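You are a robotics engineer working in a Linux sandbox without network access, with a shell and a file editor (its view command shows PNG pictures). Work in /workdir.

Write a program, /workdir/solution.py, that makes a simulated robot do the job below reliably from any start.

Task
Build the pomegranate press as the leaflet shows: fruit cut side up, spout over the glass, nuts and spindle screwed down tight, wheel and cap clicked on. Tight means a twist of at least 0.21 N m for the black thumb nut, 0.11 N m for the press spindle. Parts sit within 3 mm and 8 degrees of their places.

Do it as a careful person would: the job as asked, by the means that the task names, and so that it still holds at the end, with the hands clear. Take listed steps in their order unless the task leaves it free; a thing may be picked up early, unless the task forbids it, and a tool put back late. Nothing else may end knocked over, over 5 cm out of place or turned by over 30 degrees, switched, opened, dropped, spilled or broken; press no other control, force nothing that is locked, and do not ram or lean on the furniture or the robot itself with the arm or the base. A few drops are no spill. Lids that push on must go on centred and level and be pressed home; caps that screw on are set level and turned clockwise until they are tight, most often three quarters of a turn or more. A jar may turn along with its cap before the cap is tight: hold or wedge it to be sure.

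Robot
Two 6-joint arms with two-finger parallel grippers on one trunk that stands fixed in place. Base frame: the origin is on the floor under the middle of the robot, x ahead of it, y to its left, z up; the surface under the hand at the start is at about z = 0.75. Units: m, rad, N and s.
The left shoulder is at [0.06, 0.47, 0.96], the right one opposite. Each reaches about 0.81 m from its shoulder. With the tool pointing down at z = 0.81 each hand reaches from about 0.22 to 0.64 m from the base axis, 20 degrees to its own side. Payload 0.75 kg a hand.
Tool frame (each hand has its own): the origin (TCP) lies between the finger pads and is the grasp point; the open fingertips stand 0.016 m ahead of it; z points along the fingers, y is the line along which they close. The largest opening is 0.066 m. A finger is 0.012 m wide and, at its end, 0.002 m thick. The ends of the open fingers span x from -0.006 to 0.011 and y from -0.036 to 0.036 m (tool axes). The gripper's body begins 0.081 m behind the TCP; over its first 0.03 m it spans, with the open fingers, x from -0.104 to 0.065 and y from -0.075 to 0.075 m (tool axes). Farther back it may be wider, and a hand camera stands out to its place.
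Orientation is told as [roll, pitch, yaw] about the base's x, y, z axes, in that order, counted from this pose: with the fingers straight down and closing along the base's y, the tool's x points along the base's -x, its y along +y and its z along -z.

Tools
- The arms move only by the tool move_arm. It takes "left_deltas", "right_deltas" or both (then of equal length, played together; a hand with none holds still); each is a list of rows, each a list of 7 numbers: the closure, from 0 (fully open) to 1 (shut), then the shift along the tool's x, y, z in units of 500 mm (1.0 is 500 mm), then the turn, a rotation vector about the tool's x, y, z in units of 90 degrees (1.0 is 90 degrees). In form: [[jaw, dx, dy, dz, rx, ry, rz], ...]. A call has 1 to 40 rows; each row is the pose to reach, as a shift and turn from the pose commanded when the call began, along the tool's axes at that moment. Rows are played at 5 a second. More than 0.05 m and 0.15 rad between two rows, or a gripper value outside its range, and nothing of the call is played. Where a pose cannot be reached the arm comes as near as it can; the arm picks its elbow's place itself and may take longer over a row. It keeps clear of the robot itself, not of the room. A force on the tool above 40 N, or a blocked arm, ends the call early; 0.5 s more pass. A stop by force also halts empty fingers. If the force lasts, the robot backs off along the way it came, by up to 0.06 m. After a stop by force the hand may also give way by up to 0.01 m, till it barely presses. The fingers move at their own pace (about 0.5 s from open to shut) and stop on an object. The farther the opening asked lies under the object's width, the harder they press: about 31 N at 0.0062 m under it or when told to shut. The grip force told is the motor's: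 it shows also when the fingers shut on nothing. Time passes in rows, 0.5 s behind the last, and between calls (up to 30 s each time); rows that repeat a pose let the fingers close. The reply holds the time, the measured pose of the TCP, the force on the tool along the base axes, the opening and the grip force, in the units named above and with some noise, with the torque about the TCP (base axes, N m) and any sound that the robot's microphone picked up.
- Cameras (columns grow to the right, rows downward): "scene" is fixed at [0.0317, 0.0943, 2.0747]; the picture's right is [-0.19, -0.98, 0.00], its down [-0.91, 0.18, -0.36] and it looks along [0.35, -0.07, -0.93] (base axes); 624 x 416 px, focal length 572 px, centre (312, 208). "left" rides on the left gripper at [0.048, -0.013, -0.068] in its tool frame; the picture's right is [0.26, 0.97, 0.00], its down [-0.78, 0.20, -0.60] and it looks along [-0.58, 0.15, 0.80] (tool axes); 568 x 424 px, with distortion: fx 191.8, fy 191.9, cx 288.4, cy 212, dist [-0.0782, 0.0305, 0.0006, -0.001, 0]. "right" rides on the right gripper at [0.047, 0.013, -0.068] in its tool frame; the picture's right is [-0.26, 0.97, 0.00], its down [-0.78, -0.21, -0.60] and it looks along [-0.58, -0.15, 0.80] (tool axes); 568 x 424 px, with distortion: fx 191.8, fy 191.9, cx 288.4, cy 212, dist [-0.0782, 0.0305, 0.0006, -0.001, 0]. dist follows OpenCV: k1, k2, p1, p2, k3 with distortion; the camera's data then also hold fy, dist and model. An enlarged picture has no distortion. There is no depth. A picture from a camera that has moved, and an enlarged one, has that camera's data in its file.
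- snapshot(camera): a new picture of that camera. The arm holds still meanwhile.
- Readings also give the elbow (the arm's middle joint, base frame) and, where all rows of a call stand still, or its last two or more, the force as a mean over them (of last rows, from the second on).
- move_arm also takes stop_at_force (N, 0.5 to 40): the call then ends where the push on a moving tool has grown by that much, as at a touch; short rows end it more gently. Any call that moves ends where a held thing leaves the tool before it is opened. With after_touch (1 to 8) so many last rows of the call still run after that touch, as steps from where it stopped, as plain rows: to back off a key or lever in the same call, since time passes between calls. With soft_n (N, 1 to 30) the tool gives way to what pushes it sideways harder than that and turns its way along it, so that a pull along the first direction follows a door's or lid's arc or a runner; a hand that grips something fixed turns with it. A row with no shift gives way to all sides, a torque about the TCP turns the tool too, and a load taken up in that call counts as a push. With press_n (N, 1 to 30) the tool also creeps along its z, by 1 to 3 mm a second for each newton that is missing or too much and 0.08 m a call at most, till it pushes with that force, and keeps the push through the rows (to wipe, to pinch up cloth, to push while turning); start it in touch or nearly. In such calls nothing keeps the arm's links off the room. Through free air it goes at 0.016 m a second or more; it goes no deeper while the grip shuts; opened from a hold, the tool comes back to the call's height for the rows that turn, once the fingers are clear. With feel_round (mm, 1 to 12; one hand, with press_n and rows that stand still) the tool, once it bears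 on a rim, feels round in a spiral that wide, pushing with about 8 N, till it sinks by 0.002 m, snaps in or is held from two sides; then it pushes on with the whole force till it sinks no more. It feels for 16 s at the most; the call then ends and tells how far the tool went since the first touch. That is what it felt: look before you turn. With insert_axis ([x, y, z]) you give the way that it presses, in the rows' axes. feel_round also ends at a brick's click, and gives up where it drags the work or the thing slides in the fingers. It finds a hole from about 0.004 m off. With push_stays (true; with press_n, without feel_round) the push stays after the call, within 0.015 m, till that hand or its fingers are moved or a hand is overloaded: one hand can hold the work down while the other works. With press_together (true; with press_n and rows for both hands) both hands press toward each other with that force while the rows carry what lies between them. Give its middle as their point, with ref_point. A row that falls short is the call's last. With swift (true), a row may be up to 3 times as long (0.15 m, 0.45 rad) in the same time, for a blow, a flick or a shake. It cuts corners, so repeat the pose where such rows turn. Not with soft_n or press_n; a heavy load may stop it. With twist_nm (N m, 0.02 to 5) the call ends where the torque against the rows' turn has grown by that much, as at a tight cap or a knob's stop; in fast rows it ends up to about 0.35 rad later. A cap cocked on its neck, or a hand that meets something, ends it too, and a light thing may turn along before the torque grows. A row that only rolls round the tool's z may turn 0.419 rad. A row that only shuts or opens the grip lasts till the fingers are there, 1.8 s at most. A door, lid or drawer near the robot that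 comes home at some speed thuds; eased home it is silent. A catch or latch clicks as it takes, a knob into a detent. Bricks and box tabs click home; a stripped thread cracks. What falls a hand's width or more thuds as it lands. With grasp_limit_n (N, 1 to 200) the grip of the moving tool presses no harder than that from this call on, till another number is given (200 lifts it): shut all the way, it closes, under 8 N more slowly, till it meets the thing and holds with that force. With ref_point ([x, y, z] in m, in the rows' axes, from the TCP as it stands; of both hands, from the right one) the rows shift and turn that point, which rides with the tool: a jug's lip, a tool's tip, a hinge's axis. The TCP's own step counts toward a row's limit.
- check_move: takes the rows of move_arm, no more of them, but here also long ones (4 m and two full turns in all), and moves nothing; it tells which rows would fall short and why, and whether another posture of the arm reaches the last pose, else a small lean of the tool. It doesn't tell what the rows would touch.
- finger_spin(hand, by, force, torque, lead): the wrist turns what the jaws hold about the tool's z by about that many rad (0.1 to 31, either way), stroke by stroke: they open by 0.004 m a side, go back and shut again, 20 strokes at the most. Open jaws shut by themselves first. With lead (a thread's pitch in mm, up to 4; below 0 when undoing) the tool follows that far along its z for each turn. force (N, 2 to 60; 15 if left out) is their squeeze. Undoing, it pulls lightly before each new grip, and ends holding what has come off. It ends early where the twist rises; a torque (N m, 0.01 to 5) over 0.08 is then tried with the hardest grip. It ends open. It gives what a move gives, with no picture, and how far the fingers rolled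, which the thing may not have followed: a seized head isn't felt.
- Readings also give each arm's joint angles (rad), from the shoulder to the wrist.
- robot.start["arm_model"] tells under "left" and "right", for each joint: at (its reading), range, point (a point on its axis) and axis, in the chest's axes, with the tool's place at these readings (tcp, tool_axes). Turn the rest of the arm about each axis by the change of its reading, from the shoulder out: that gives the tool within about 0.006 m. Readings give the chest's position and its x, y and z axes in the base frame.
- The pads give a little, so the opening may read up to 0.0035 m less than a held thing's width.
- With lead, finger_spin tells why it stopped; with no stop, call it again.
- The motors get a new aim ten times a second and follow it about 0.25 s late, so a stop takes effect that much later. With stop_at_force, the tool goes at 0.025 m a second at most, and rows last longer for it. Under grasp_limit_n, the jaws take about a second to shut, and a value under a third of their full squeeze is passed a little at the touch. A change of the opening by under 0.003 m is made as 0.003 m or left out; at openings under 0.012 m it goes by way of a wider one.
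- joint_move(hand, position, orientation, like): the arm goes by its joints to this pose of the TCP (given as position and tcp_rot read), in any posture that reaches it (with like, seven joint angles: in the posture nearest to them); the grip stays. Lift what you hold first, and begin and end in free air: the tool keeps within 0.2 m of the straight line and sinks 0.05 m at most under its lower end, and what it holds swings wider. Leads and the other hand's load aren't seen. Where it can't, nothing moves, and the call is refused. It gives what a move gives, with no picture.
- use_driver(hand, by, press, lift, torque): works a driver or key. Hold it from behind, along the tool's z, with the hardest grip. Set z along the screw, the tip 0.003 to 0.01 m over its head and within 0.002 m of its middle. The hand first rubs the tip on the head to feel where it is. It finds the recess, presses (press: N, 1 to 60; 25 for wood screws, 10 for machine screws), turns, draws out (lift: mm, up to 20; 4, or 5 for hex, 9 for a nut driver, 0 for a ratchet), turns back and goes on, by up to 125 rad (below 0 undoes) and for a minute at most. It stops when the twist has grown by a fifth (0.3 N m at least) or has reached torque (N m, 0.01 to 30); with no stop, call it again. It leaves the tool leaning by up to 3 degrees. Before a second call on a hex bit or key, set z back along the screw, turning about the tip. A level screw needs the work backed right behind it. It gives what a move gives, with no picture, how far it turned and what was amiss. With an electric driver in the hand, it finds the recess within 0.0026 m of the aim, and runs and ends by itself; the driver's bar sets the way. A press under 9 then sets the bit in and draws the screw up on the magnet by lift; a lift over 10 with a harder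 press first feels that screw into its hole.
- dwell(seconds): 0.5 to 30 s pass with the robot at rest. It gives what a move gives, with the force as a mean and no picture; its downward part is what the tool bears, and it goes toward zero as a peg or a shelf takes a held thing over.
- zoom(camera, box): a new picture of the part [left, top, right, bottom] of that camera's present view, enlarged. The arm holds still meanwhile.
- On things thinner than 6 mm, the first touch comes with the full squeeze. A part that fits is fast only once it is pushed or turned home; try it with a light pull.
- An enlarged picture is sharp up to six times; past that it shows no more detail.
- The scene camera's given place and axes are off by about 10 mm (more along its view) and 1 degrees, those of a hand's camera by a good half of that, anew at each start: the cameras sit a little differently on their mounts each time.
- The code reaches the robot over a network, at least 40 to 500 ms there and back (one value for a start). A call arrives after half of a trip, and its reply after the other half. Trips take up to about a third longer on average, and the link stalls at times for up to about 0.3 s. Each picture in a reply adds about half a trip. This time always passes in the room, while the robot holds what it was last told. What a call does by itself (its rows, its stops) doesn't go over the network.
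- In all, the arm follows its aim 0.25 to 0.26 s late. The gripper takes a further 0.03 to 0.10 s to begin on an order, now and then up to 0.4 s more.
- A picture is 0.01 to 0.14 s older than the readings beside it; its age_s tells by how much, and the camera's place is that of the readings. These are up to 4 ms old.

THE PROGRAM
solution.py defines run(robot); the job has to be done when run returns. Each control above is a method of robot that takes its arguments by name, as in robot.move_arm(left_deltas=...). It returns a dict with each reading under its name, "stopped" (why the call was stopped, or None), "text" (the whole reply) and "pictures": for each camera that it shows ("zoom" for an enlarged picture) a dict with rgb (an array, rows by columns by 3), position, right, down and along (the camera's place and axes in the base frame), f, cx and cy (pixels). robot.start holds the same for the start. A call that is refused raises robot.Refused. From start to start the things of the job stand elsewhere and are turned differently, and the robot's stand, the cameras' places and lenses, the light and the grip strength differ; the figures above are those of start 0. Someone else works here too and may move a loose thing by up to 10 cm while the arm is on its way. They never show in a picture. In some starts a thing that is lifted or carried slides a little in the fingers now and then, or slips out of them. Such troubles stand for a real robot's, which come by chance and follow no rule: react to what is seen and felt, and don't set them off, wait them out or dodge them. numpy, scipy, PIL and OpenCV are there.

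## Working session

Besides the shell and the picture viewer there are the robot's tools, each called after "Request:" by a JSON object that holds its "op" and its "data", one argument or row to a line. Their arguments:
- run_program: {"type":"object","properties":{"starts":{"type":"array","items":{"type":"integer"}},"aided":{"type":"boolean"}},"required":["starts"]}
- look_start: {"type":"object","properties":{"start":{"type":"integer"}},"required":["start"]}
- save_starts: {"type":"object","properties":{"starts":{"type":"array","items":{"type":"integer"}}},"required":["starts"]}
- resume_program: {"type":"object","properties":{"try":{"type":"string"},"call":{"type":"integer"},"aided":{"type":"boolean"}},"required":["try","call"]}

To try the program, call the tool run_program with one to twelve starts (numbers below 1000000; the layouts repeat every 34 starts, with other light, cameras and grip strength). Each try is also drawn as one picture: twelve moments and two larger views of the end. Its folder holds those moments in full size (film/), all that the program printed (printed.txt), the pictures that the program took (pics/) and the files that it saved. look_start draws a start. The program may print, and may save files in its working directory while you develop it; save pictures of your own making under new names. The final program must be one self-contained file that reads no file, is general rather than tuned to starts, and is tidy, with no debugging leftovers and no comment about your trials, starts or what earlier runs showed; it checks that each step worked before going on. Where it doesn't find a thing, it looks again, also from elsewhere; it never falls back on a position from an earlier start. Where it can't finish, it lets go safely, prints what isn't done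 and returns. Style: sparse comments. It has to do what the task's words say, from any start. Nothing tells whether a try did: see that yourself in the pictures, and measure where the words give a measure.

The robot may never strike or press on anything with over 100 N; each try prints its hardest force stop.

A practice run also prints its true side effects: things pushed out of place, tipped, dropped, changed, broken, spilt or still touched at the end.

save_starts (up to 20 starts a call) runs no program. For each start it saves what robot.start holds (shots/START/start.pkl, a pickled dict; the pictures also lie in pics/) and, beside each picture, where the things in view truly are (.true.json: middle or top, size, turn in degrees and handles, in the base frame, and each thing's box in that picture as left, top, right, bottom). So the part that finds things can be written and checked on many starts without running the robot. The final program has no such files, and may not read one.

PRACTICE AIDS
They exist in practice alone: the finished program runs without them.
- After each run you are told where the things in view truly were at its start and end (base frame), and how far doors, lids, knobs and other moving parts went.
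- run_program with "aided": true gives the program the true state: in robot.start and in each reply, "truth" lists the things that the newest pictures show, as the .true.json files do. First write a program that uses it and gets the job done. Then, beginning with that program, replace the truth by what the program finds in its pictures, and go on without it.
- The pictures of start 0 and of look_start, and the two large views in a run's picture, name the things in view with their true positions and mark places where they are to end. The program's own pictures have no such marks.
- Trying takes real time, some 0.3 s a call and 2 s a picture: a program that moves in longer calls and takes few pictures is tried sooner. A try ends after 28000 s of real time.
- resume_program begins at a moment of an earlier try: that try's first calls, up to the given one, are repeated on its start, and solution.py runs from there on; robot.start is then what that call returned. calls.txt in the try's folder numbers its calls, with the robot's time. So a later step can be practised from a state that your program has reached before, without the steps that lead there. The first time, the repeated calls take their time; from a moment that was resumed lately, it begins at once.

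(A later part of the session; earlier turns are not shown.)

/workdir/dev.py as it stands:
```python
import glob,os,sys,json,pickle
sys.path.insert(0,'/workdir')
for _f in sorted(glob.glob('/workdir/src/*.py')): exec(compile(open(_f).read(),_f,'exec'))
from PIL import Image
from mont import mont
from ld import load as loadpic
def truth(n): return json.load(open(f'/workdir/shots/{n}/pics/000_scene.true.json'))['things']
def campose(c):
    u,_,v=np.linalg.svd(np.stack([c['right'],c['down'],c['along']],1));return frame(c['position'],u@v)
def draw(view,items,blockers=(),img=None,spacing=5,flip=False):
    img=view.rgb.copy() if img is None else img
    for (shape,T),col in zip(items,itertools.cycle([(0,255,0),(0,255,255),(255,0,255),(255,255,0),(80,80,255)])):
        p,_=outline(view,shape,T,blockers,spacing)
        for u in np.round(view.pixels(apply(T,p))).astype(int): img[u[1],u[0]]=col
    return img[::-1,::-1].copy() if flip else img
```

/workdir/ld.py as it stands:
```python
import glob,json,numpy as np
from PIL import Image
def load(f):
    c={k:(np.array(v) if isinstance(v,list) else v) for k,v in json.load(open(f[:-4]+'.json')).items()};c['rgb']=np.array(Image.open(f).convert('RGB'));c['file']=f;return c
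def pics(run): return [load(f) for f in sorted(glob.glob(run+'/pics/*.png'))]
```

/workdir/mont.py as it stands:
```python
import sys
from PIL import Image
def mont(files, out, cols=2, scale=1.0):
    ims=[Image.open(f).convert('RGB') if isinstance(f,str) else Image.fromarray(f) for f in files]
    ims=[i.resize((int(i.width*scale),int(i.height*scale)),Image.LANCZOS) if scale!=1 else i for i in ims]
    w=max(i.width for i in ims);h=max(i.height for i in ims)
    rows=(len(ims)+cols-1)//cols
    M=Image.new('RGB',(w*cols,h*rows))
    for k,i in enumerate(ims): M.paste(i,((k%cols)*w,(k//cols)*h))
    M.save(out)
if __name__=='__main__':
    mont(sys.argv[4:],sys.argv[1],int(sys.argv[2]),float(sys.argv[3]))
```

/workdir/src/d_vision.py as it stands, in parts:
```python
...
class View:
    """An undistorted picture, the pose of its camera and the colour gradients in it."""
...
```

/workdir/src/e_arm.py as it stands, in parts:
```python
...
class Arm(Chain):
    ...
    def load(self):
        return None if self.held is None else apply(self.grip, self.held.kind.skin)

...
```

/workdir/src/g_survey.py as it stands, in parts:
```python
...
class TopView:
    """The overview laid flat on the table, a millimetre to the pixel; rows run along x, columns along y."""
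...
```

Request:
{"op": "run_program", "data": {
  "starts": [1,3,5,6,7,10,12,13,15,16,17,19]
}}

```text
start 1: the program ran to its end; ended at 92 s after 53 calls; force stops 0; side effects: none; picture: runs/012_start1/film.png
truly, at the start (base frame, m): red press base middle [0.594, -0.047, 0.846], turned -96.0 degrees; small juice glass middle [0.409, -0.005, 0.771], turned -175.0 degrees; small steel strainer middle [0.323, -0.051, 0.761], turned 116.0 degrees; steel juice pan middle [0.481, 0.162, 0.76], turned -103.0 degrees; white drain disc middle [0.329, 0.133, 0.754], turned 20.0 degrees; pomegranate half middle [0.341, 0.302, 0.763], turned 5.0 degrees; perforated press basket middle [0.54, 0.294, 0.775], turned 107.0 degrees; black press plate middle [0.445, 0.279, 0.765], turned -13.0 degrees; red crossbar middle [0.398, -0.2, 0.763], turned 62.0 degrees; press column middle [0.562, -0.208, 0.83], turned -95.0 degrees; brass washer middle [0.507, -0.219, 0.77], turned -95.0 degrees; press column middle [0.557, -0.263, 0.83], turned -95.0 degrees; brass washer middle [0.503, -0.279, 0.77], turned -95.0 degrees; black thumb nut middle [0.415, -0.327, 0.758], turned -44.0 degrees; black thumb nut middle [0.403, -0.074, 0.758], turned 54.0 degrees; press spindle middle [0.502, -0.39, 0.764], turned -65.0 degrees
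truly, at the end (base frame, m): red press base middle [0.594, -0.047, 0.846], turned -96.0 degrees; small juice glass middle [0.409, -0.005, 0.771], turned -175.0 degrees; small steel strainer middle [0.323, -0.051, 0.761], turned 116.0 degrees; steel juice pan middle [0.481, 0.162, 0.76], turned -103.0 degrees; white drain disc middle [0.329, 0.133, 0.754], turned 20.0 degrees; pomegranate half middle [0.341, 0.302, 0.763], turned 5.0 degrees; perforated press basket middle [0.54, 0.294, 0.775], turned 107.0 degrees; black press plate middle [0.445, 0.279, 0.765], turned -13.0 degrees; red crossbar middle [0.398, -0.2, 0.763], turned 62.0 degrees; press column middle [0.562, -0.208, 0.83], turned -95.0 degrees; brass washer middle [0.507, -0.219, 0.77], turned -95.0 degrees; press column middle [0.557, -0.263, 0.83], turned -95.0 degrees; brass washer middle [0.503, -0.279, 0.77], turned -95.0 degrees; black thumb nut middle [0.415, -0.327, 0.758], turned -44.0 degrees; black thumb nut middle [0.403, -0.074, 0.758], turned 54.0 degrees; press spindle middle [0.502, -0.39, 0.764], turned -65.0 degrees

start 3: the program ran to its end; ended at 88 s after 50 calls; force stops 0; side effects: none; picture: runs/012_start3/film.png
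truly, at the start (base frame, m): red press base middle [0.502, 0.0, 0.846], turned -90.0 degrees; small juice glass middle [0.312, 0.089, 0.771], turned 97.0 degrees; small steel strainer middle [0.635, -0.08, 0.761], turned 31.0 degrees; steel juice pan middle [0.555, 0.176, 0.76], turned -110.0 degrees; white drain disc middle [0.42, 0.324, 0.754], turned -21.0 degrees; pomegranate half middle [0.398, 0.192, 0.763], turned -39.0 degrees; perforated press basket middle [0.646, 0.354, 0.775], turned -69.0 degrees; black press plate middle [0.538, 0.314, 0.765], turned 165.0 degrees; red crossbar middle [0.41, -0.235, 0.763], turned -90.0 degrees; press column middle [0.517, -0.179, 0.83], turned -88.0 degrees; brass washer middle [0.465, -0.196, 0.77], turned -88.0 degrees; press column middle [0.519, -0.234, 0.83], turned -88.0 degrees; brass washer middle [0.467, -0.256, 0.77], turned -88.0 degrees; black thumb nut middle [0.627, -0.216, 0.758], turned 79.0 degrees; black thumb nut middle [0.324, -0.175, 0.758], turned 170.0 degrees; press spindle middle [0.364, -0.102, 0.762], turned -28.0 degrees
truly, at the end (base frame, m): red press base middle [0.502, 0.0, 0.846], turned -90.0 degrees; small juice glass middle [0.312, 0.089, 0.771], turned 97.0 degrees; small steel strainer middle [0.635, -0.08, 0.761], turned 31.0 degrees; steel juice pan middle [0.555, 0.176, 0.76], turned -110.0 degrees; white drain disc middle [0.42, 0.324, 0.754], turned -21.0 degrees; pomegranate half middle [0.398, 0.192, 0.763], turned -39.0 degrees; perforated press basket middle [0.646, 0.354, 0.775], turned -69.0 degrees; black press plate middle [0.538, 0.314, 0.765], turned 165.0 degrees; red crossbar middle [0.41, -0.235, 0.763], turned -90.0 degrees; press column middle [0.517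, -0.179, 0.83], turned -88.0 degrees; brass washer middle [0.465, -0.196, 0.77], turned -88.0 degrees; press column middle [0.519, -0.234, 0.83], turned -88.0 degrees; brass washer middle [0.467, -0.256, 0.77], turned -88.0 degrees; black thumb nut middle [0.627, -0.216, 0.758], turned 79.0 degrees; black thumb nut middle [0.324, -0.175, 0.758], turned 170.0 degrees; press spindle middle [0.364, -0.102, 0.762], turned -28.0 degrees

start 5: the program ran to its end; ended at 84 s after 53 calls; force stops 0; side effects: none; picture: runs/012_start5/film.png
truly, at the start (base frame, m): red press base middle [0.502, 0.0, 0.846], turned -90.0 degrees; small juice glass middle [0.333, 0.073, 0.771], turned 55.0 degrees; small steel strainer middle [0.319, -0.082, 0.761], turned 161.0 degrees; steel juice pan middle [0.501, 0.223, 0.76], turned -86.0 degrees; white drain disc middle [0.323, 0.194, 0.754], turned 124.0 degrees; pomegranate half middle [0.349, 0.366, 0.763], turned 98.0 degrees; perforated press basket middle [0.605, 0.336, 0.775], turned 30.0 degrees; black press plate middle [0.444, 0.357, 0.765], turned -3.0 degrees; red crossbar middle [0.451, -0.206, 0.763], turned -112.0 degrees; press column middle [0.644, -0.173, 0.83], turned -105.0 degrees; brass washer middle [0.589, -0.174, 0.77], turned -105.0 degrees; press column middle [0.63, -0.227, 0.83], turned -105.0 degrees; brass washer middle [0.574, -0.232, 0.77], turned -105.0 degrees; black thumb nut middle [0.639, 0.068, 0.758], turned 88.0 degrees; black thumb nut middle [0.335, -0.28, 0.758], turned -128.0 degrees; press spindle middle [0.644, -0.076, 0.762], turned 82.0 degrees
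truly, at the end (base frame, m): red press base middle [0.502, 0.0, 0.846], turned -90.0 degrees; small juice glass middle [0.333, 0.073, 0.771], turned 55.0 degrees; small steel strainer middle [0.319, -0.082, 0.761], turned 161.0 degrees; steel juice pan middle [0.501, 0.223, 0.76], turned -86.0 degrees; white drain disc middle [0.323, 0.194, 0.754], turned 124.0 degrees; pomegranate half middle [0.349, 0.366, 0.763], turned 98.0 degrees; perforated press basket middle [0.605, 0.336, 0.775], turned 30.0 degrees; black press plate middle [0.444, 0.357, 0.765], turned -3.0 degrees; red crossbar middle [0.451, -0.206, 0.763], turned -112.0 degrees; press column middle [0.644, -0.173, 0.83], turned -105.0 degrees; brass washer middle [0.589, -0.174, 0.77], turned -105.0 degrees; press column middle [0.63, -0.227, 0.83], turned -105.0 degrees; brass washer middle [0.574, -0.232, 0.77], turned -105.0 degrees; black thumb nut middle [0.639, 0.068, 0.758], turned 88.0 degrees; black thumb nut middle [0.335, -0.28, 0.758], turned -128.0 degrees; press spindle middle [0.644, -0.076, 0.762], turned 82.0 degrees

start 6: the program ran to its end; ended at 91 s after 58 calls; force stops 0; side effects: none; picture: runs/012_start6/film.png
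truly, at the start (base frame, m): red press base middle [0.561, 0.12, 0.846], turned -98.0 degrees; small juice glass middle [0.374, 0.184, 0.771], turned -16.0 degrees; small steel strainer middle [0.331, 0.003, 0.761], turned -77.0 degrees; steel juice pan middle [0.504, 0.331, 0.76], turned -18.0 degrees; white drain disc middle [0.335, 0.284, 0.754], turned -156.0 degrees; pomegranate half middle [0.35, 0.379, 0.763], turned 79.0 degrees; perforated press basket middle [0.48, 0.462, 0.775], turned -104.0 degrees; black press plate middle [0.373, 0.469, 0.765], turned 30.0 degrees; red crossbar middle [0.41, -0.135, 0.763], turned -90.0 degrees; press column middle [0.533, -0.076, 0.83], turned -96.0 degrees; brass washer middle [0.479, -0.086, 0.77], turned -96.0 degrees; press column middle [0.528, -0.131, 0.83], turned -96.0 degrees; brass washer middle [0.473, -0.146, 0.77], turned -96.0 degrees; black thumb nut middle [0.412, 0.086, 0.758], turned 10.0 degrees; black thumb nut middle [0.426, -0.001, 0.758], turned -128.0 degrees; press spindle middle [0.639, -0.085, 0.762], turned -41.0 degrees
truly, at the end (base frame, m): red press base middle [0.561, 0.12, 0.846], turned -98.0 degrees; small juice glass middle [0.374, 0.184, 0.771], turned -16.0 degrees; small steel strainer middle [0.331, 0.003, 0.761], turned -77.0 degrees; steel juice pan middle [0.504, 0.331, 0.76], turned -18.0 degrees; white drain disc middle [0.335, 0.284, 0.754], turned -156.0 degrees; pomegranate half middle [0.35, 0.379, 0.763], turned 79.0 degrees; perforated press basket middle [0.48, 0.462, 0.775], turned -104.0 degrees; black press plate middle [0.373, 0.469, 0.765], turned 30.0 degrees; red crossbar middle [0.41, -0.135, 0.763], turned -90.0 degrees; press column middle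 [0.533, -0.076, 0.83], turned -96.0 degrees; brass washer middle [0.479, -0.086, 0.77], turned -96.0 degrees; press column middle [0.528, -0.131, 0.83], turned -96.0 degrees; brass washer middle [0.473, -0.146, 0.77], turned -96.0 degrees; black thumb nut middle [0.412, 0.086, 0.758], turned 10.0 degrees; black thumb nut middle [0.426, -0.001, 0.758], turned -128.0 degrees; press spindle middle [0.639, -0.085, 0.762], turned -41.0 degrees

start 7: the program ran to its end; ended at 112 s after 61 calls; force stops 0; side effects: none; picture: runs/012_start7/film.png
truly, at the start (base frame, m): red press base middle [0.52, -0.002, 0.846], turned -100.0 degrees; small juice glass middle [0.301, 0.086, 0.771], turned -47.0 degrees; small steel strainer middle [0.323, 0.193, 0.761], turned 118.0 degrees; steel juice pan middle [0.567, 0.191, 0.76], turned -84.0 degrees; white drain disc middle [0.475, 0.332, 0.754], turned 150.0 degrees; pomegranate half middle [0.431, 0.174, 0.763], turned 177.0 degrees; perforated press basket middle [0.631, 0.346, 0.775], turned -38.0 degrees; black press plate middle [0.33, 0.294, 0.765], turned -58.0 degrees; red crossbar middle [0.437, -0.22, 0.763], turned -74.0 degrees; press column middle [0.593, -0.172, 0.83], turned -75.0 degrees; brass washer middle [0.545, -0.2, 0.77], turned -75.0 degrees; press column middle [0.607, -0.225, 0.83], turned -75.0 degrees; brass washer middle [0.561, -0.258, 0.77], turned -75.0 degrees; black thumb nut middle [0.33, -0.038, 0.758], turned 44.0 degrees; black thumb nut middle [0.322, -0.218, 0.758], turned -102.0 degrees; press spindle middle [0.683, -0.321, 0.766], turned -14.0 degrees
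truly, at the end (base frame, m): red press base middle [0.52, -0.002, 0.846], turned -100.0 degrees; small juice glass middle [0.301, 0.086, 0.771], turned -47.0 degrees; small steel strainer middle [0.323, 0.193, 0.761], turned 118.0 degrees; steel juice pan middle [0.567, 0.191, 0.76], turned -84.0 degrees; white drain disc middle [0.475, 0.332, 0.754], turned 150.0 degrees; pomegranate half middle [0.431, 0.174, 0.763], turned 177.0 degrees; perforated press basket middle [0.631, 0.346, 0.775], turned -38.0 degrees; black press plate middle [0.33, 0.294, 0.765], turned -58.0 degrees; red crossbar middle [0.437, -0.22, 0.763], turned -74.0 degrees; press column middle [0.593, -0.172, 0.83], turned -75.0 degrees; brass washer middle [0.545, -0.2, 0.77], turned -75.0 degrees; press column middle [0.607, -0.225, 0.83], turned -75.0 degrees; brass washer middle [0.561, -0.258, 0.77], turned -75.0 degrees; black thumb nut middle [0.33, -0.038, 0.758], turned 44.0 degrees; black thumb nut middle [0.322, -0.218, 0.758], turned -102.0 degrees; press spindle middle [0.683, -0.321, 0.766], turned -14.0 degrees

start 10: the program ran to its end; ended at 82 s after 48 calls; force stops 0; side effects: none; picture: runs/012_start10/film.png
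truly, at the start (base frame, m): red press base middle [0.511, -0.009, 0.846], turned -97.0 degrees; small juice glass middle [0.347, 0.37, 0.771], turned -102.0 degrees; small steel strainer middle [0.484, 0.267, 0.761], turned -33.0 degrees; steel juice pan middle [0.519, 0.165, 0.76], turned -91.0 degrees; white drain disc middle [0.348, 0.16, 0.754], turned -122.0 degrees; pomegranate half middle [0.308, 0.284, 0.763], turned -92.0 degrees; perforated press basket middle [0.637, 0.349, 0.775], turned 64.0 degrees; black press plate middle [0.447, 0.363, 0.765], turned -46.0 degrees; red crossbar middle [0.41, -0.244, 0.763], turned -82.0 degrees; press column middle [0.536, -0.169, 0.83], turned -84.0 degrees; brass washer middle [0.485, -0.189, 0.77], turned -84.0 degrees; press column middle [0.542, -0.223, 0.83], turned -84.0 degrees; brass washer middle [0.491, -0.249, 0.77], turned -84.0 degrees; black thumb nut middle [0.314, -0.193, 0.758], turned -105.0 degrees; black thumb nut middle [0.614, -0.165, 0.758], turned 177.0 degrees; press spindle middle [0.514, -0.35, 0.765], turned -8.0 degrees
truly, at the end (base frame, m): red press base middle [0.511, -0.009, 0.846], turned -97.0 degrees; small juice glass middle [0.347, 0.37, 0.771], turned -102.0 degrees; small steel strainer middle [0.484, 0.267, 0.761], turned -33.0 degrees; steel juice pan middle [0.519, 0.165, 0.76], turned -91.0 degrees; white drain disc middle [0.348, 0.16, 0.754], turned -122.0 degrees; pomegranate half middle [0.308, 0.284, 0.763], turned -92.0 degrees; perforated press basket middle [0.637, 0.349, 0.775], turned 64.0 degrees; black press plate middle [0.447, 0.363, 0.765], turned -46.0 degrees; red crossbar middle [0.41, -0.244, 0.763], turned -82.0 degrees; press column middle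 [0.536, -0.169, 0.83], turned -84.0 degrees; brass washer middle [0.485, -0.189, 0.77], turned -84.0 degrees; press column middle [0.542, -0.223, 0.83], turned -84.0 degrees; brass washer middle [0.491, -0.249, 0.77], turned -84.0 degrees; black thumb nut middle [0.314, -0.193, 0.758], turned -105.0 degrees; black thumb nut middle [0.614, -0.165, 0.758], turned 177.0 degrees; press spindle middle [0.514, -0.35, 0.765], turned -8.0 degrees

start 12: the program ran to its end; ended at 84 s after 48 calls; force stops 0; side effects: none; picture: runs/012_start12/film.png
truly, at the start (base frame, m): red press base middle [0.523, 0.142, 0.846], turned -88.0 degrees; small juice glass middle [0.297, 0.441, 0.771], turned 28.0 degrees; small steel strainer middle [0.348, 0.209, 0.761], turned -71.0 degrees; steel juice pan middle [0.527, 0.338, 0.76], turned -63.0 degrees; white drain disc middle [0.382, 0.298, 0.754], turned -105.0 degrees; pomegranate half middle [0.43, 0.522, 0.763], turned 81.0 degrees; perforated press basket middle [0.526, 0.471, 0.775], turned 161.0 degrees; black press plate middle [0.4, 0.436, 0.765], turned 178.0 degrees; red crossbar middle [0.367, -0.073, 0.763], turned -91.0 degrees; press column middle [0.491, -0.004, 0.83], turned -91.0 degrees; brass washer middle [0.437, -0.019, 0.77], turned -91.0 degrees; press column middle [0.49, -0.059, 0.83], turned -91.0 degrees; brass washer middle [0.436, -0.079, 0.77], turned -91.0 degrees; black thumb nut middle [0.323, 0.091, 0.758], turned -10.0 degrees; black thumb nut middle [0.581, -0.133, 0.758], turned 125.0 degrees; press spindle middle [0.439, -0.125, 0.771], turned 43.0 degrees
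truly, at the end (base frame, m): red press base middle [0.523, 0.142, 0.846], turned -88.0 degrees; small juice glass middle [0.297, 0.441, 0.771], turned 28.0 degrees; small steel strainer middle [0.348, 0.209, 0.761], turned -71.0 degrees; steel juice pan middle [0.527, 0.338, 0.76], turned -63.0 degrees; white drain disc middle [0.382, 0.298, 0.754], turned -105.0 degrees; pomegranate half middle [0.43, 0.522, 0.763], turned 81.0 degrees; perforated press basket middle [0.526, 0.471, 0.775], turned 161.0 degrees; black press plate middle [0.4, 0.436, 0.765], turned 178.0 degrees; red crossbar middle [0.367, -0.073, 0.763], turned -91.0 degrees; press column middle [0.491, -0.004, 0.83], turned -91.0 degrees; brass washer middle [0.437, -0.019, 0.77], turned -91.0 degrees; press column middle [0.49, -0.059, 0.83], turned -91.0 degrees; brass washer middle [0.436, -0.079, 0.77], turned -91.0 degrees; black thumb nut middle [0.323, 0.091, 0.758], turned -10.0 degrees; black thumb nut middle [0.581, -0.133, 0.758], turned 125.0 degrees; press spindle middle [0.439, -0.125, 0.771], turned 43.0 degrees

start 13: the program ran to its end; ended at 103 s after 58 calls; force stops 0; side effects: none; picture: runs/012_start13/film.png
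truly, at the start (base frame, m): red press base middle [0.452, 0.081, 0.846], turned -90.0 degrees; small juice glass middle [0.473, 0.275, 0.771], turned -135.0 degrees; small steel strainer middle [0.287, 0.13, 0.761], turned -162.0 degrees; steel juice pan middle [0.63, 0.401, 0.76], turned 76.0 degrees; white drain disc middle [0.322, 0.261, 0.754], turned 133.0 degrees; pomegranate half middle [0.336, 0.354, 0.763], turned 160.0 degrees; perforated press basket middle [0.405, 0.466, 0.775], turned -2.0 degrees; black press plate middle [0.479, 0.369, 0.765], turned -122.0 degrees; red crossbar middle [0.394, -0.135, 0.763], turned -95.0 degrees; press column middle [0.524, -0.066, 0.83], turned -92.0 degrees; brass washer middle [0.471, -0.079, 0.77], turned -92.0 degrees; press column middle [0.523, -0.121, 0.83], turned -92.0 degrees; brass washer middle [0.469, -0.139, 0.77], turned -92.0 degrees; black thumb nut middle [0.28, 0.063, 0.758], turned -102.0 degrees; black thumb nut middle [0.284, -0.043, 0.758], turned 58.0 degrees; press spindle middle [0.608, 0.013, 0.762], turned 64.0 degrees
truly, at the end (base frame, m): red press base middle [0.452, 0.081, 0.846], turned -90.0 degrees; small juice glass middle [0.473, 0.275, 0.771], turned -135.0 degrees; small steel strainer middle [0.287, 0.13, 0.761], turned -162.0 degrees; steel juice pan middle [0.63, 0.401, 0.76], turned 76.0 degrees; white drain disc middle [0.322, 0.261, 0.754], turned 133.0 degrees; pomegranate half middle [0.336, 0.354, 0.763], turned 160.0 degrees; perforated press basket middle [0.405, 0.466, 0.775], turned -2.0 degrees; black press plate middle [0.479, 0.369, 0.765], turned -122.0 degrees; red crossbar middle [0.394, -0.135, 0.763], turned -95.0 degrees; press column middle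 [0.524, -0.066, 0.83], turned -92.0 degrees; brass washer middle [0.471, -0.079, 0.77], turned -92.0 degrees; press column middle [0.523, -0.121, 0.83], turned -92.0 degrees; brass washer middle [0.469, -0.139, 0.77], turned -92.0 degrees; black thumb nut middle [0.28, 0.063, 0.758], turned -102.0 degrees; black thumb nut middle [0.284, -0.043, 0.758], turned 58.0 degrees; press spindle middle [0.608, 0.013, 0.762], turned 64.0 degrees

start 15: the program ran to its end; ended at 89 s after 56 calls; force stops 0; side effects: none; picture: runs/012_start15/film.png
truly, at the start (base frame, m): red press base middle [0.501, 0.2, 0.846], turned -90.0 degrees; small juice glass middle [0.66, 0.318, 0.771], turned -62.0 degrees; small steel strainer middle [0.649, 0.202, 0.761], turned -77.0 degrees; steel juice pan middle [0.509, 0.408, 0.76], turned 77.0 degrees; white drain disc middle [0.335, 0.138, 0.754], turned -59.0 degrees; pomegranate half middle [0.398, 0.54, 0.763], turned 126.0 degrees; perforated press basket middle [0.644, 0.405, 0.775], turned -165.0 degrees; black press plate middle [0.325, 0.401, 0.765], turned 2.0 degrees; red crossbar middle [0.41, -0.035, 0.763], turned -90.0 degrees; press column middle [0.525, 0.042, 0.83], turned -84.0 degrees; brass washer middle [0.474, 0.022, 0.77], turned -84.0 degrees; press column middle [0.531, -0.013, 0.83], turned -84.0 degrees; brass washer middle [0.48, -0.038, 0.77], turned -84.0 degrees; black thumb nut middle [0.298, 0.064, 0.758], turned -4.0 degrees; black thumb nut middle [0.642, 0.072, 0.758], turned 85.0 degrees; press spindle middle [0.573, -0.042, 0.762], turned 105.0 degrees
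truly, at the end (base frame, m): red press base middle [0.501, 0.2, 0.846], turned -90.0 degrees; small juice glass middle [0.66, 0.318, 0.771], turned -62.0 degrees; small steel strainer middle [0.649, 0.202, 0.761], turned -77.0 degrees; steel juice pan middle [0.509, 0.408, 0.76], turned 77.0 degrees; white drain disc middle [0.335, 0.138, 0.754], turned -59.0 degrees; pomegranate half middle [0.398, 0.54, 0.763], turned 126.0 degrees; perforated press basket middle [0.644, 0.405, 0.775], turned -165.0 degrees; black press plate middle [0.325, 0.401, 0.765], turned 2.0 degrees; red crossbar middle [0.41, -0.035, 0.763], turned -90.0 degrees; press column middle [0.525, 0.042, 0.83], turned -84.0 degrees; brass washer middle [0.474, 0.022, 0.77], turned -84.0 degrees; press column middle [0.531, -0.013, 0.83], turned -84.0 degrees; brass washer middle [0.48, -0.038, 0.77], turned -84.0 degrees; black thumb nut middle [0.298, 0.064, 0.758], turned -4.0 degrees; black thumb nut middle [0.642, 0.072, 0.758], turned 85.0 degrees; press spindle middle [0.573, -0.042, 0.762], turned 105.0 degrees

start 16: the program ran to its end; ended at 94 s after 55 calls; force stops 0; side effects: none; picture: runs/012_start16/film.png
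truly, at the start (base frame, m): red press base middle [0.476, 0.003, 0.846], turned -90.0 degrees; small juice glass middle [0.494, 0.382, 0.771], turned -78.0 degrees; small steel strainer middle [0.628, -0.03, 0.761], turned 84.0 degrees; steel juice pan middle [0.599, 0.176, 0.76], turned -106.0 degrees; white drain disc middle [0.348, 0.354, 0.754], turned 176.0 degrees; pomegranate half middle [0.36, 0.194, 0.763], turned -172.0 degrees; perforated press basket middle [0.621, 0.307, 0.775], turned -138.0 degrees; black press plate middle [0.324, 0.071, 0.765], turned 18.0 degrees; red crossbar middle [0.376, -0.201, 0.763], turned -82.0 degrees; press column middle [0.545, -0.16, 0.83], turned -90.0 degrees; brass washer middle [0.492, -0.175, 0.77], turned -90.0 degrees; press column middle [0.545, -0.215, 0.83], turned -90.0 degrees; brass washer middle [0.492, -0.235, 0.77], turned -90.0 degrees; black thumb nut middle [0.31, -0.097, 0.758], turned -178.0 degrees; black thumb nut middle [0.648, -0.283, 0.758], turned -92.0 degrees; press spindle middle [0.507, -0.348, 0.764], turned -123.0 degrees
truly, at the end (base frame, m): red press base middle [0.476, 0.003, 0.846], turned -90.0 degrees; small juice glass middle [0.494, 0.382, 0.771], turned -78.0 degrees; small steel strainer middle [0.628, -0.03, 0.761], turned 84.0 degrees; steel juice pan middle [0.599, 0.176, 0.76], turned -106.0 degrees; white drain disc middle [0.348, 0.354, 0.754], turned 176.0 degrees; pomegranate half middle [0.36, 0.194, 0.763], turned -172.0 degrees; perforated press basket middle [0.621, 0.307, 0.775], turned -138.0 degrees; black press plate middle [0.324, 0.071, 0.765], turned 18.0 degrees; red crossbar middle [0.376, -0.201, 0.763], turned -82.0 degrees; press column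 middle [0.545, -0.16, 0.83], turned -90.0 degrees; brass washer middle [0.492, -0.175, 0.77], turned -90.0 degrees; press column middle [0.545, -0.215, 0.83], turned -90.0 degrees; brass washer middle [0.492, -0.235, 0.77], turned -90.0 degrees; black thumb nut middle [0.31, -0.097, 0.758], turned -178.0 degrees; black thumb nut middle [0.648, -0.283, 0.758], turned -92.0 degrees; press spindle middle [0.507, -0.348, 0.764], turned -123.0 degrees

start 17: the program ran to its end; ended at 95 s after 51 calls; force stops 0; side effects: none; picture: runs/012_start17/film.png
truly, at the start (base frame, m): red press base middle [0.528, -0.023, 0.846], turned 90.0 degrees; small juice glass middle [0.344, 0.19, 0.771], turned 27.0 degrees; small steel strainer middle [0.302, -0.056, 0.761], turned 179.0 degrees; steel juice pan middle [0.617, 0.201, 0.76], turned 90.0 degrees; white drain disc middle [0.455, 0.209, 0.754], turned 53.0 degrees; pomegranate half middle [0.351, 0.278, 0.763], turned 129.0 degrees; perforated press basket middle [0.692, 0.355, 0.775], turned 108.0 degrees; black press plate middle [0.462, 0.353, 0.765], turned 178.0 degrees; red crossbar middle [0.427, -0.241, 0.763], turned -90.0 degrees; press column middle [0.562, -0.175, 0.83], turned -79.0 degrees; brass washer middle [0.513, -0.2, 0.77], turned -79.0 degrees; press column middle [0.573, -0.229, 0.83], turned -79.0 degrees; brass washer middle [0.525, -0.259, 0.77], turned -79.0 degrees; black thumb nut middle [0.331, -0.36, 0.758], turned 28.0 degrees; black thumb nut middle [0.325, -0.164, 0.758], turned -109.0 degrees; press spindle middle [0.634, -0.252, 0.761], turned 6.0 degrees
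truly, at the end (base frame, m): red press base middle [0.528, -0.023, 0.846], turned 90.0 degrees; small juice glass middle [0.344, 0.19, 0.771], turned 27.0 degrees; small steel strainer middle [0.302, -0.056, 0.761], turned 179.0 degrees; steel juice pan middle [0.617, 0.201, 0.76], turned 90.0 degrees; white drain disc middle [0.455, 0.209, 0.754], turned 53.0 degrees; pomegranate half middle [0.351, 0.278, 0.763], turned 129.0 degrees; perforated press basket middle [0.692, 0.355, 0.775], turned 108.0 degrees; black press plate middle [0.462, 0.353, 0.765], turned 178.0 degrees; red crossbar middle [0.427, -0.241, 0.763], turned -90.0 degrees; press column middle [0.562, -0.175, 0.83], turned -79.0 degrees; brass washer middle [0.513, -0.2, 0.77], turned -79.0 degrees; press column middle [0.573, -0.229, 0.83], turned -79.0 degrees; brass washer middle [0.525, -0.259, 0.77], turned -79.0 degrees; black thumb nut middle [0.331, -0.36, 0.758], turned 28.0 degrees; black thumb nut middle [0.325, -0.164, 0.758], turned -109.0 degrees; press spindle middle [0.634, -0.252, 0.761], turned 6.0 degrees

start 19: the program ran to its end; ended at 110 s after 58 calls; force stops 0; side effects: none; picture: runs/012_start19/film.png
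truly, at the start (base frame, m): red press base middle [0.5, -0.007, 0.846], turned -96.0 degrees; small juice glass middle [0.33, 0.056, 0.771], turned 84.0 degrees; small steel strainer middle [0.598, 0.178, 0.761], turned 16.0 degrees; steel juice pan middle [0.467, 0.175, 0.76], turned -88.0 degrees; white drain disc middle [0.33, 0.157, 0.754], turned -152.0 degrees; pomegranate half middle [0.332, 0.243, 0.763], turned 97.0 degrees; perforated press basket middle [0.632, 0.339, 0.775], turned 116.0 degrees; black press plate middle [0.48, 0.325, 0.765], turned -140.0 degrees; red crossbar middle [0.427, -0.22, 0.763], turned -88.0 degrees; press column middle [0.546, -0.164, 0.83], turned -76.0 degrees; brass washer middle [0.498, -0.192, 0.77], turned -76.0 degrees; press column middle [0.559, -0.218, 0.83], turned -76.0 degrees; brass washer middle [0.513, -0.25, 0.77], turned -76.0 degrees; black thumb nut middle [0.335, -0.006, 0.758], turned 104.0 degrees; black thumb nut middle [0.338, -0.064, 0.758], turned 97.0 degrees; press spindle middle [0.637, -0.001, 0.762], turned 80.0 degrees
truly, at the end (base frame, m): red press base middle [0.5, -0.007, 0.846], turned -96.0 degrees; small juice glass middle [0.33, 0.056, 0.771], turned 84.0 degrees; small steel strainer middle [0.598, 0.178, 0.761], turned 16.0 degrees; steel juice pan middle [0.467, 0.175, 0.76], turned -88.0 degrees; white drain disc middle [0.33, 0.157, 0.754], turned -152.0 degrees; pomegranate half middle [0.332, 0.243, 0.763], turned 97.0 degrees; perforated press basket middle [0.632, 0.339, 0.775], turned 116.0 degrees; black press plate middle [0.48, 0.325, 0.765], turned -140.0 degrees; red crossbar middle [0.427, -0.22, 0.763], turned -88.0 degrees; press column middle [0.546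, -0.164, 0.83], turned -76.0 degrees; brass washer middle [0.498, -0.192, 0.77], turned -76.0 degrees; press column middle [0.559, -0.218, 0.83], turned -76.0 degrees; brass washer middle [0.513, -0.25, 0.77], turned -76.0 degrees; black thumb nut middle [0.335, -0.006, 0.758], turned 104.0 degrees; black thumb nut middle [0.338, -0.064, 0.758], turned 97.0 degrees; press spindle middle [0.637, -0.001, 0.762], turned 80.0 degrees
```

```bash
cd /workdir && for d in runs/012_*; do echo $d $(grep -E '^sight' $d/log.txt | awk '{printf "%s ",$4}'); grep -E 'misfits|Trouble|Error|^scene' $d/log.txt; done
```

```text
runs/012_start1 0.57 0.60 0.58 0.60 0.59 0.62 0.62 0.44 0.50 0.51 0.57 0.52 0.56 0.52
misfits [0.5 0.6 0.9 0.7 0.8 0.3 0.6 0.3 0.6 0.4 1.8 0.6 1.  1.1 0.3 0.7 0.5 0.9 0.9]
scene [ 7.5  3.7 24.1 -0.7  0.1 -0.5] base [624.9 -50.3 750.5] -95.51456007722574 cpu 5.602759249
runs/012_start10 0.45 0.50 0.61 0.55 0.56 0.53 0.54 0.43 0.57 0.51 0.62 0.58 0.58 0.52
misfits [0.5 1.3 1.5 1.4 2.2 0.9 0.5 0.9 1.2 0.7 1.5 1.1 0.9 1.3 0.8 1.1 1.3 1.3 1.1]
scene [ 5.   3.3 11.1 -0.1  0.9  0.3] base [544.  -10.6 750. ] -97.12678274806012 cpu 5.77098829
runs/012_start12 0.40 0.46 0.48 0.49 0.46 0.47 0.47 0.58 0.52 0.59 0.61 0.54 0.51 0.54
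misfits [0.2 1.8 1.3 1.5 1.7 1.  0.8 0.9 1.3 0.7 1.7 1.  0.6 1.1 0.8 0.9 1.1 0.7 0.7]
scene [ 0.6 -1.7 11.  -0.   0.2 -0. ] base [552.6 139.1 749.4] -88.57155459409601 cpu 5.893709529
runs/012_start13 0.49 0.57 0.58 0.62 0.57 0.59 0.61 0.40 0.43 0.45 0.48 0.48 0.52 0.43 0.50
misfits [0.2 1.8 1.6 1.5 1.1 1.3 1.1 1.2 0.9 0.9 2.9 1.5 0.9 1.3 0.9 1.4 0.4 1.4 0.4]
scene [ 0.1 -3.6 -2.9  0.4 -0.3  0.6] base [476.3  84.8 749.5] -89.51043524219502 cpu 6.55788972
runs/012_start15 0.56 0.62 0.59 0.60 0.60 0.64 0.64 0.54 0.58 0.55 0.54 0.60 0.58 0.57
misfits [0.5 1.3 2.7 1.3 1.  1.1 1.5 0.8 1.4 1.3 1.3 1.2 1.8 1.5 1.2 0.9 0.4 1.5 1.1]
scene [17.5 -3.6 -2.3  0.2  0.3 -0.2] base [535.2 200.6 750. ] -89.95995737434956 cpu 6.347116387
runs/012_start16 0.49 0.55 0.56 0.64 0.59 0.60 0.58 0.55 0.58 0.58 0.61 0.56 0.61 0.55
misfits [0.7 1.3 1.3 1.1 2.3 1.7 1.  1.3 1.3 1.3 2.2 1.9 2.1 1.4 0.9 0.9 0.8 1.3 1.5]
scene [12.   7.1 13.3  0.3  0.3 -0.5] base [510.5   2.3 750.3] -90.08420308323309 cpu 5.683924859
runs/012_start17 0.57 0.51 0.65 0.56 0.54 0.52 0.53 0.57 0.62 0.66 0.61 0.54 0.59 0.56
misfits [0.1 2.1 0.9 1.4 2.1 1.2 0.9 0.6 1.6 2.8 1.3 1.6 1.3 0.8 1.3 1.  0.8 0.8 0.9]
scene [-5.9  2.9 -0.3  0.3  1.   0.6] base [499.2 -16.1 749.7] 90.63638748302081 cpu 6.039751229
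runs/012_start19 0.48 0.53 0.62 0.59 0.59 0.58 0.60 0.45 0.54 0.48 0.49 0.51 0.48 0.52
misfits [0.6 1.  1.2 1.2 1.1 0.8 1.  0.6 1.1 0.7 3.  1.6 1.5 1.2 0.5 0.6 0.8 1.1 0.6]
scene [20.2 -8.5  3.2  0.3 -0.6  0. ] base [531.6 -14.3 750.1] -96.54459368759174 cpu 6.104051309
runs/012_start3 0.49 0.56 0.64 0.57 0.61 0.55 0.51 0.49 0.60 0.56 0.56 0.62 0.63 0.60
misfits [0.3 2.3 1.1 1.2 1.8 0.9 2.1 1.2 1.1 1.7 4.  1.2 1.4 1.4 0.5 0.9 1.4 0.6 1.7]
scene [-3.9 -5.8  5.4 -0.5  0.2  1.3] base [530.5   3.7 749.6] -89.35328381685113 cpu 5.94100299
runs/012_start5 0.52 0.60 0.67 0.59 0.64 0.62 0.61 0.45 0.56 0.56 0.59 0.60 0.52 0.55
misfits [0.3 1.6 1.  1.9 1.5 0.5 1.6 1.3 0.7 0.3 3.4 2.1 1.  1.1 0.8 0.5 0.5 0.8 0.6]
scene [  9.1  -8.  -12.4   0.6  -1.   -1.1] base [535.8  -9.6 750. ] -90.92575239524255 cpu 6.009089129
runs/012_start6 0.49 0.61 0.65 0.65 0.66 0.60 0.62 0.49 0.51 0.52 0.56 0.57 0.52 0.57
misfits [0.2 1.3 2.  1.1 0.9 1.6 0.9 1.2 1.6 0.6 1.2 0.9 0.8 1.  1.6 0.6 0.8 1.2 0.7]
scene [-3.2  3.3  1.6  0.1 -0.3 -0.1] base [585.4 117.4 749.1] -97.98107635830439 cpu 5.724371458
runs/012_start7 0.47 0.57 0.65 0.61 0.63 0.57 0.55 0.48 0.64 0.55 0.56 0.62 0.62 0.62
misfits [0.4 2.  2.1 1.9 1.8 1.1 0.7 1.1 1.1 1.4 3.3 0.8 1.1 1.6 1.1 0.6 0.9 1.1 1.6]
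scene [12.9 -2.5 -2.2 -0.3 -0.1 -0.3] base [551.6 -10.8 749.5] -100.08689579502477 cpu 6.130433567
```

```bash
cd /workdir && cat > ov.py <<'EOF'
from dev import *
import dev
def over(n,cal=True):
    d=sorted(glob.glob(f'/workdir/runs/01[12]_start{n}'))[-1]
    o=pickle.load(open(d+'/over.pkl','rb'));c=pickle.load(open(d+'/cal.pkl','rb'))
    return View(o,c['scene'] if cal else o['T']),c['base']
NS=[0,1,3,5,6,7,10,12,13,15,16,17,19]
EOF
python -c "
from ov import *
for n in (0,5,15,17):
    s=pickle.load(open(f'shots/{n}/start.pkl','rb'));print(s['chest position'],s['arm_model']['left']['point'][1])
ims=[np.clip(TopView(over(n)[0]).rgb,0,255).astype(np.uint8)[::-1,::-1].copy() for n in NS[1:]]
mont(ims,'v/a.png',3,0.55)"
```

```text
[0.0001, -0.0001, 0.9599] [0.06, 0.47, 0.0]
[-0.0001, -0.0001, 0.9599] [0.06, 0.47, 0.0]
[0.0001, -0.0001, 0.9601] [0.06, 0.47, 0.0]
[-0.0, 0.0002, 0.96] [0.06, 0.47, 0.0]
```

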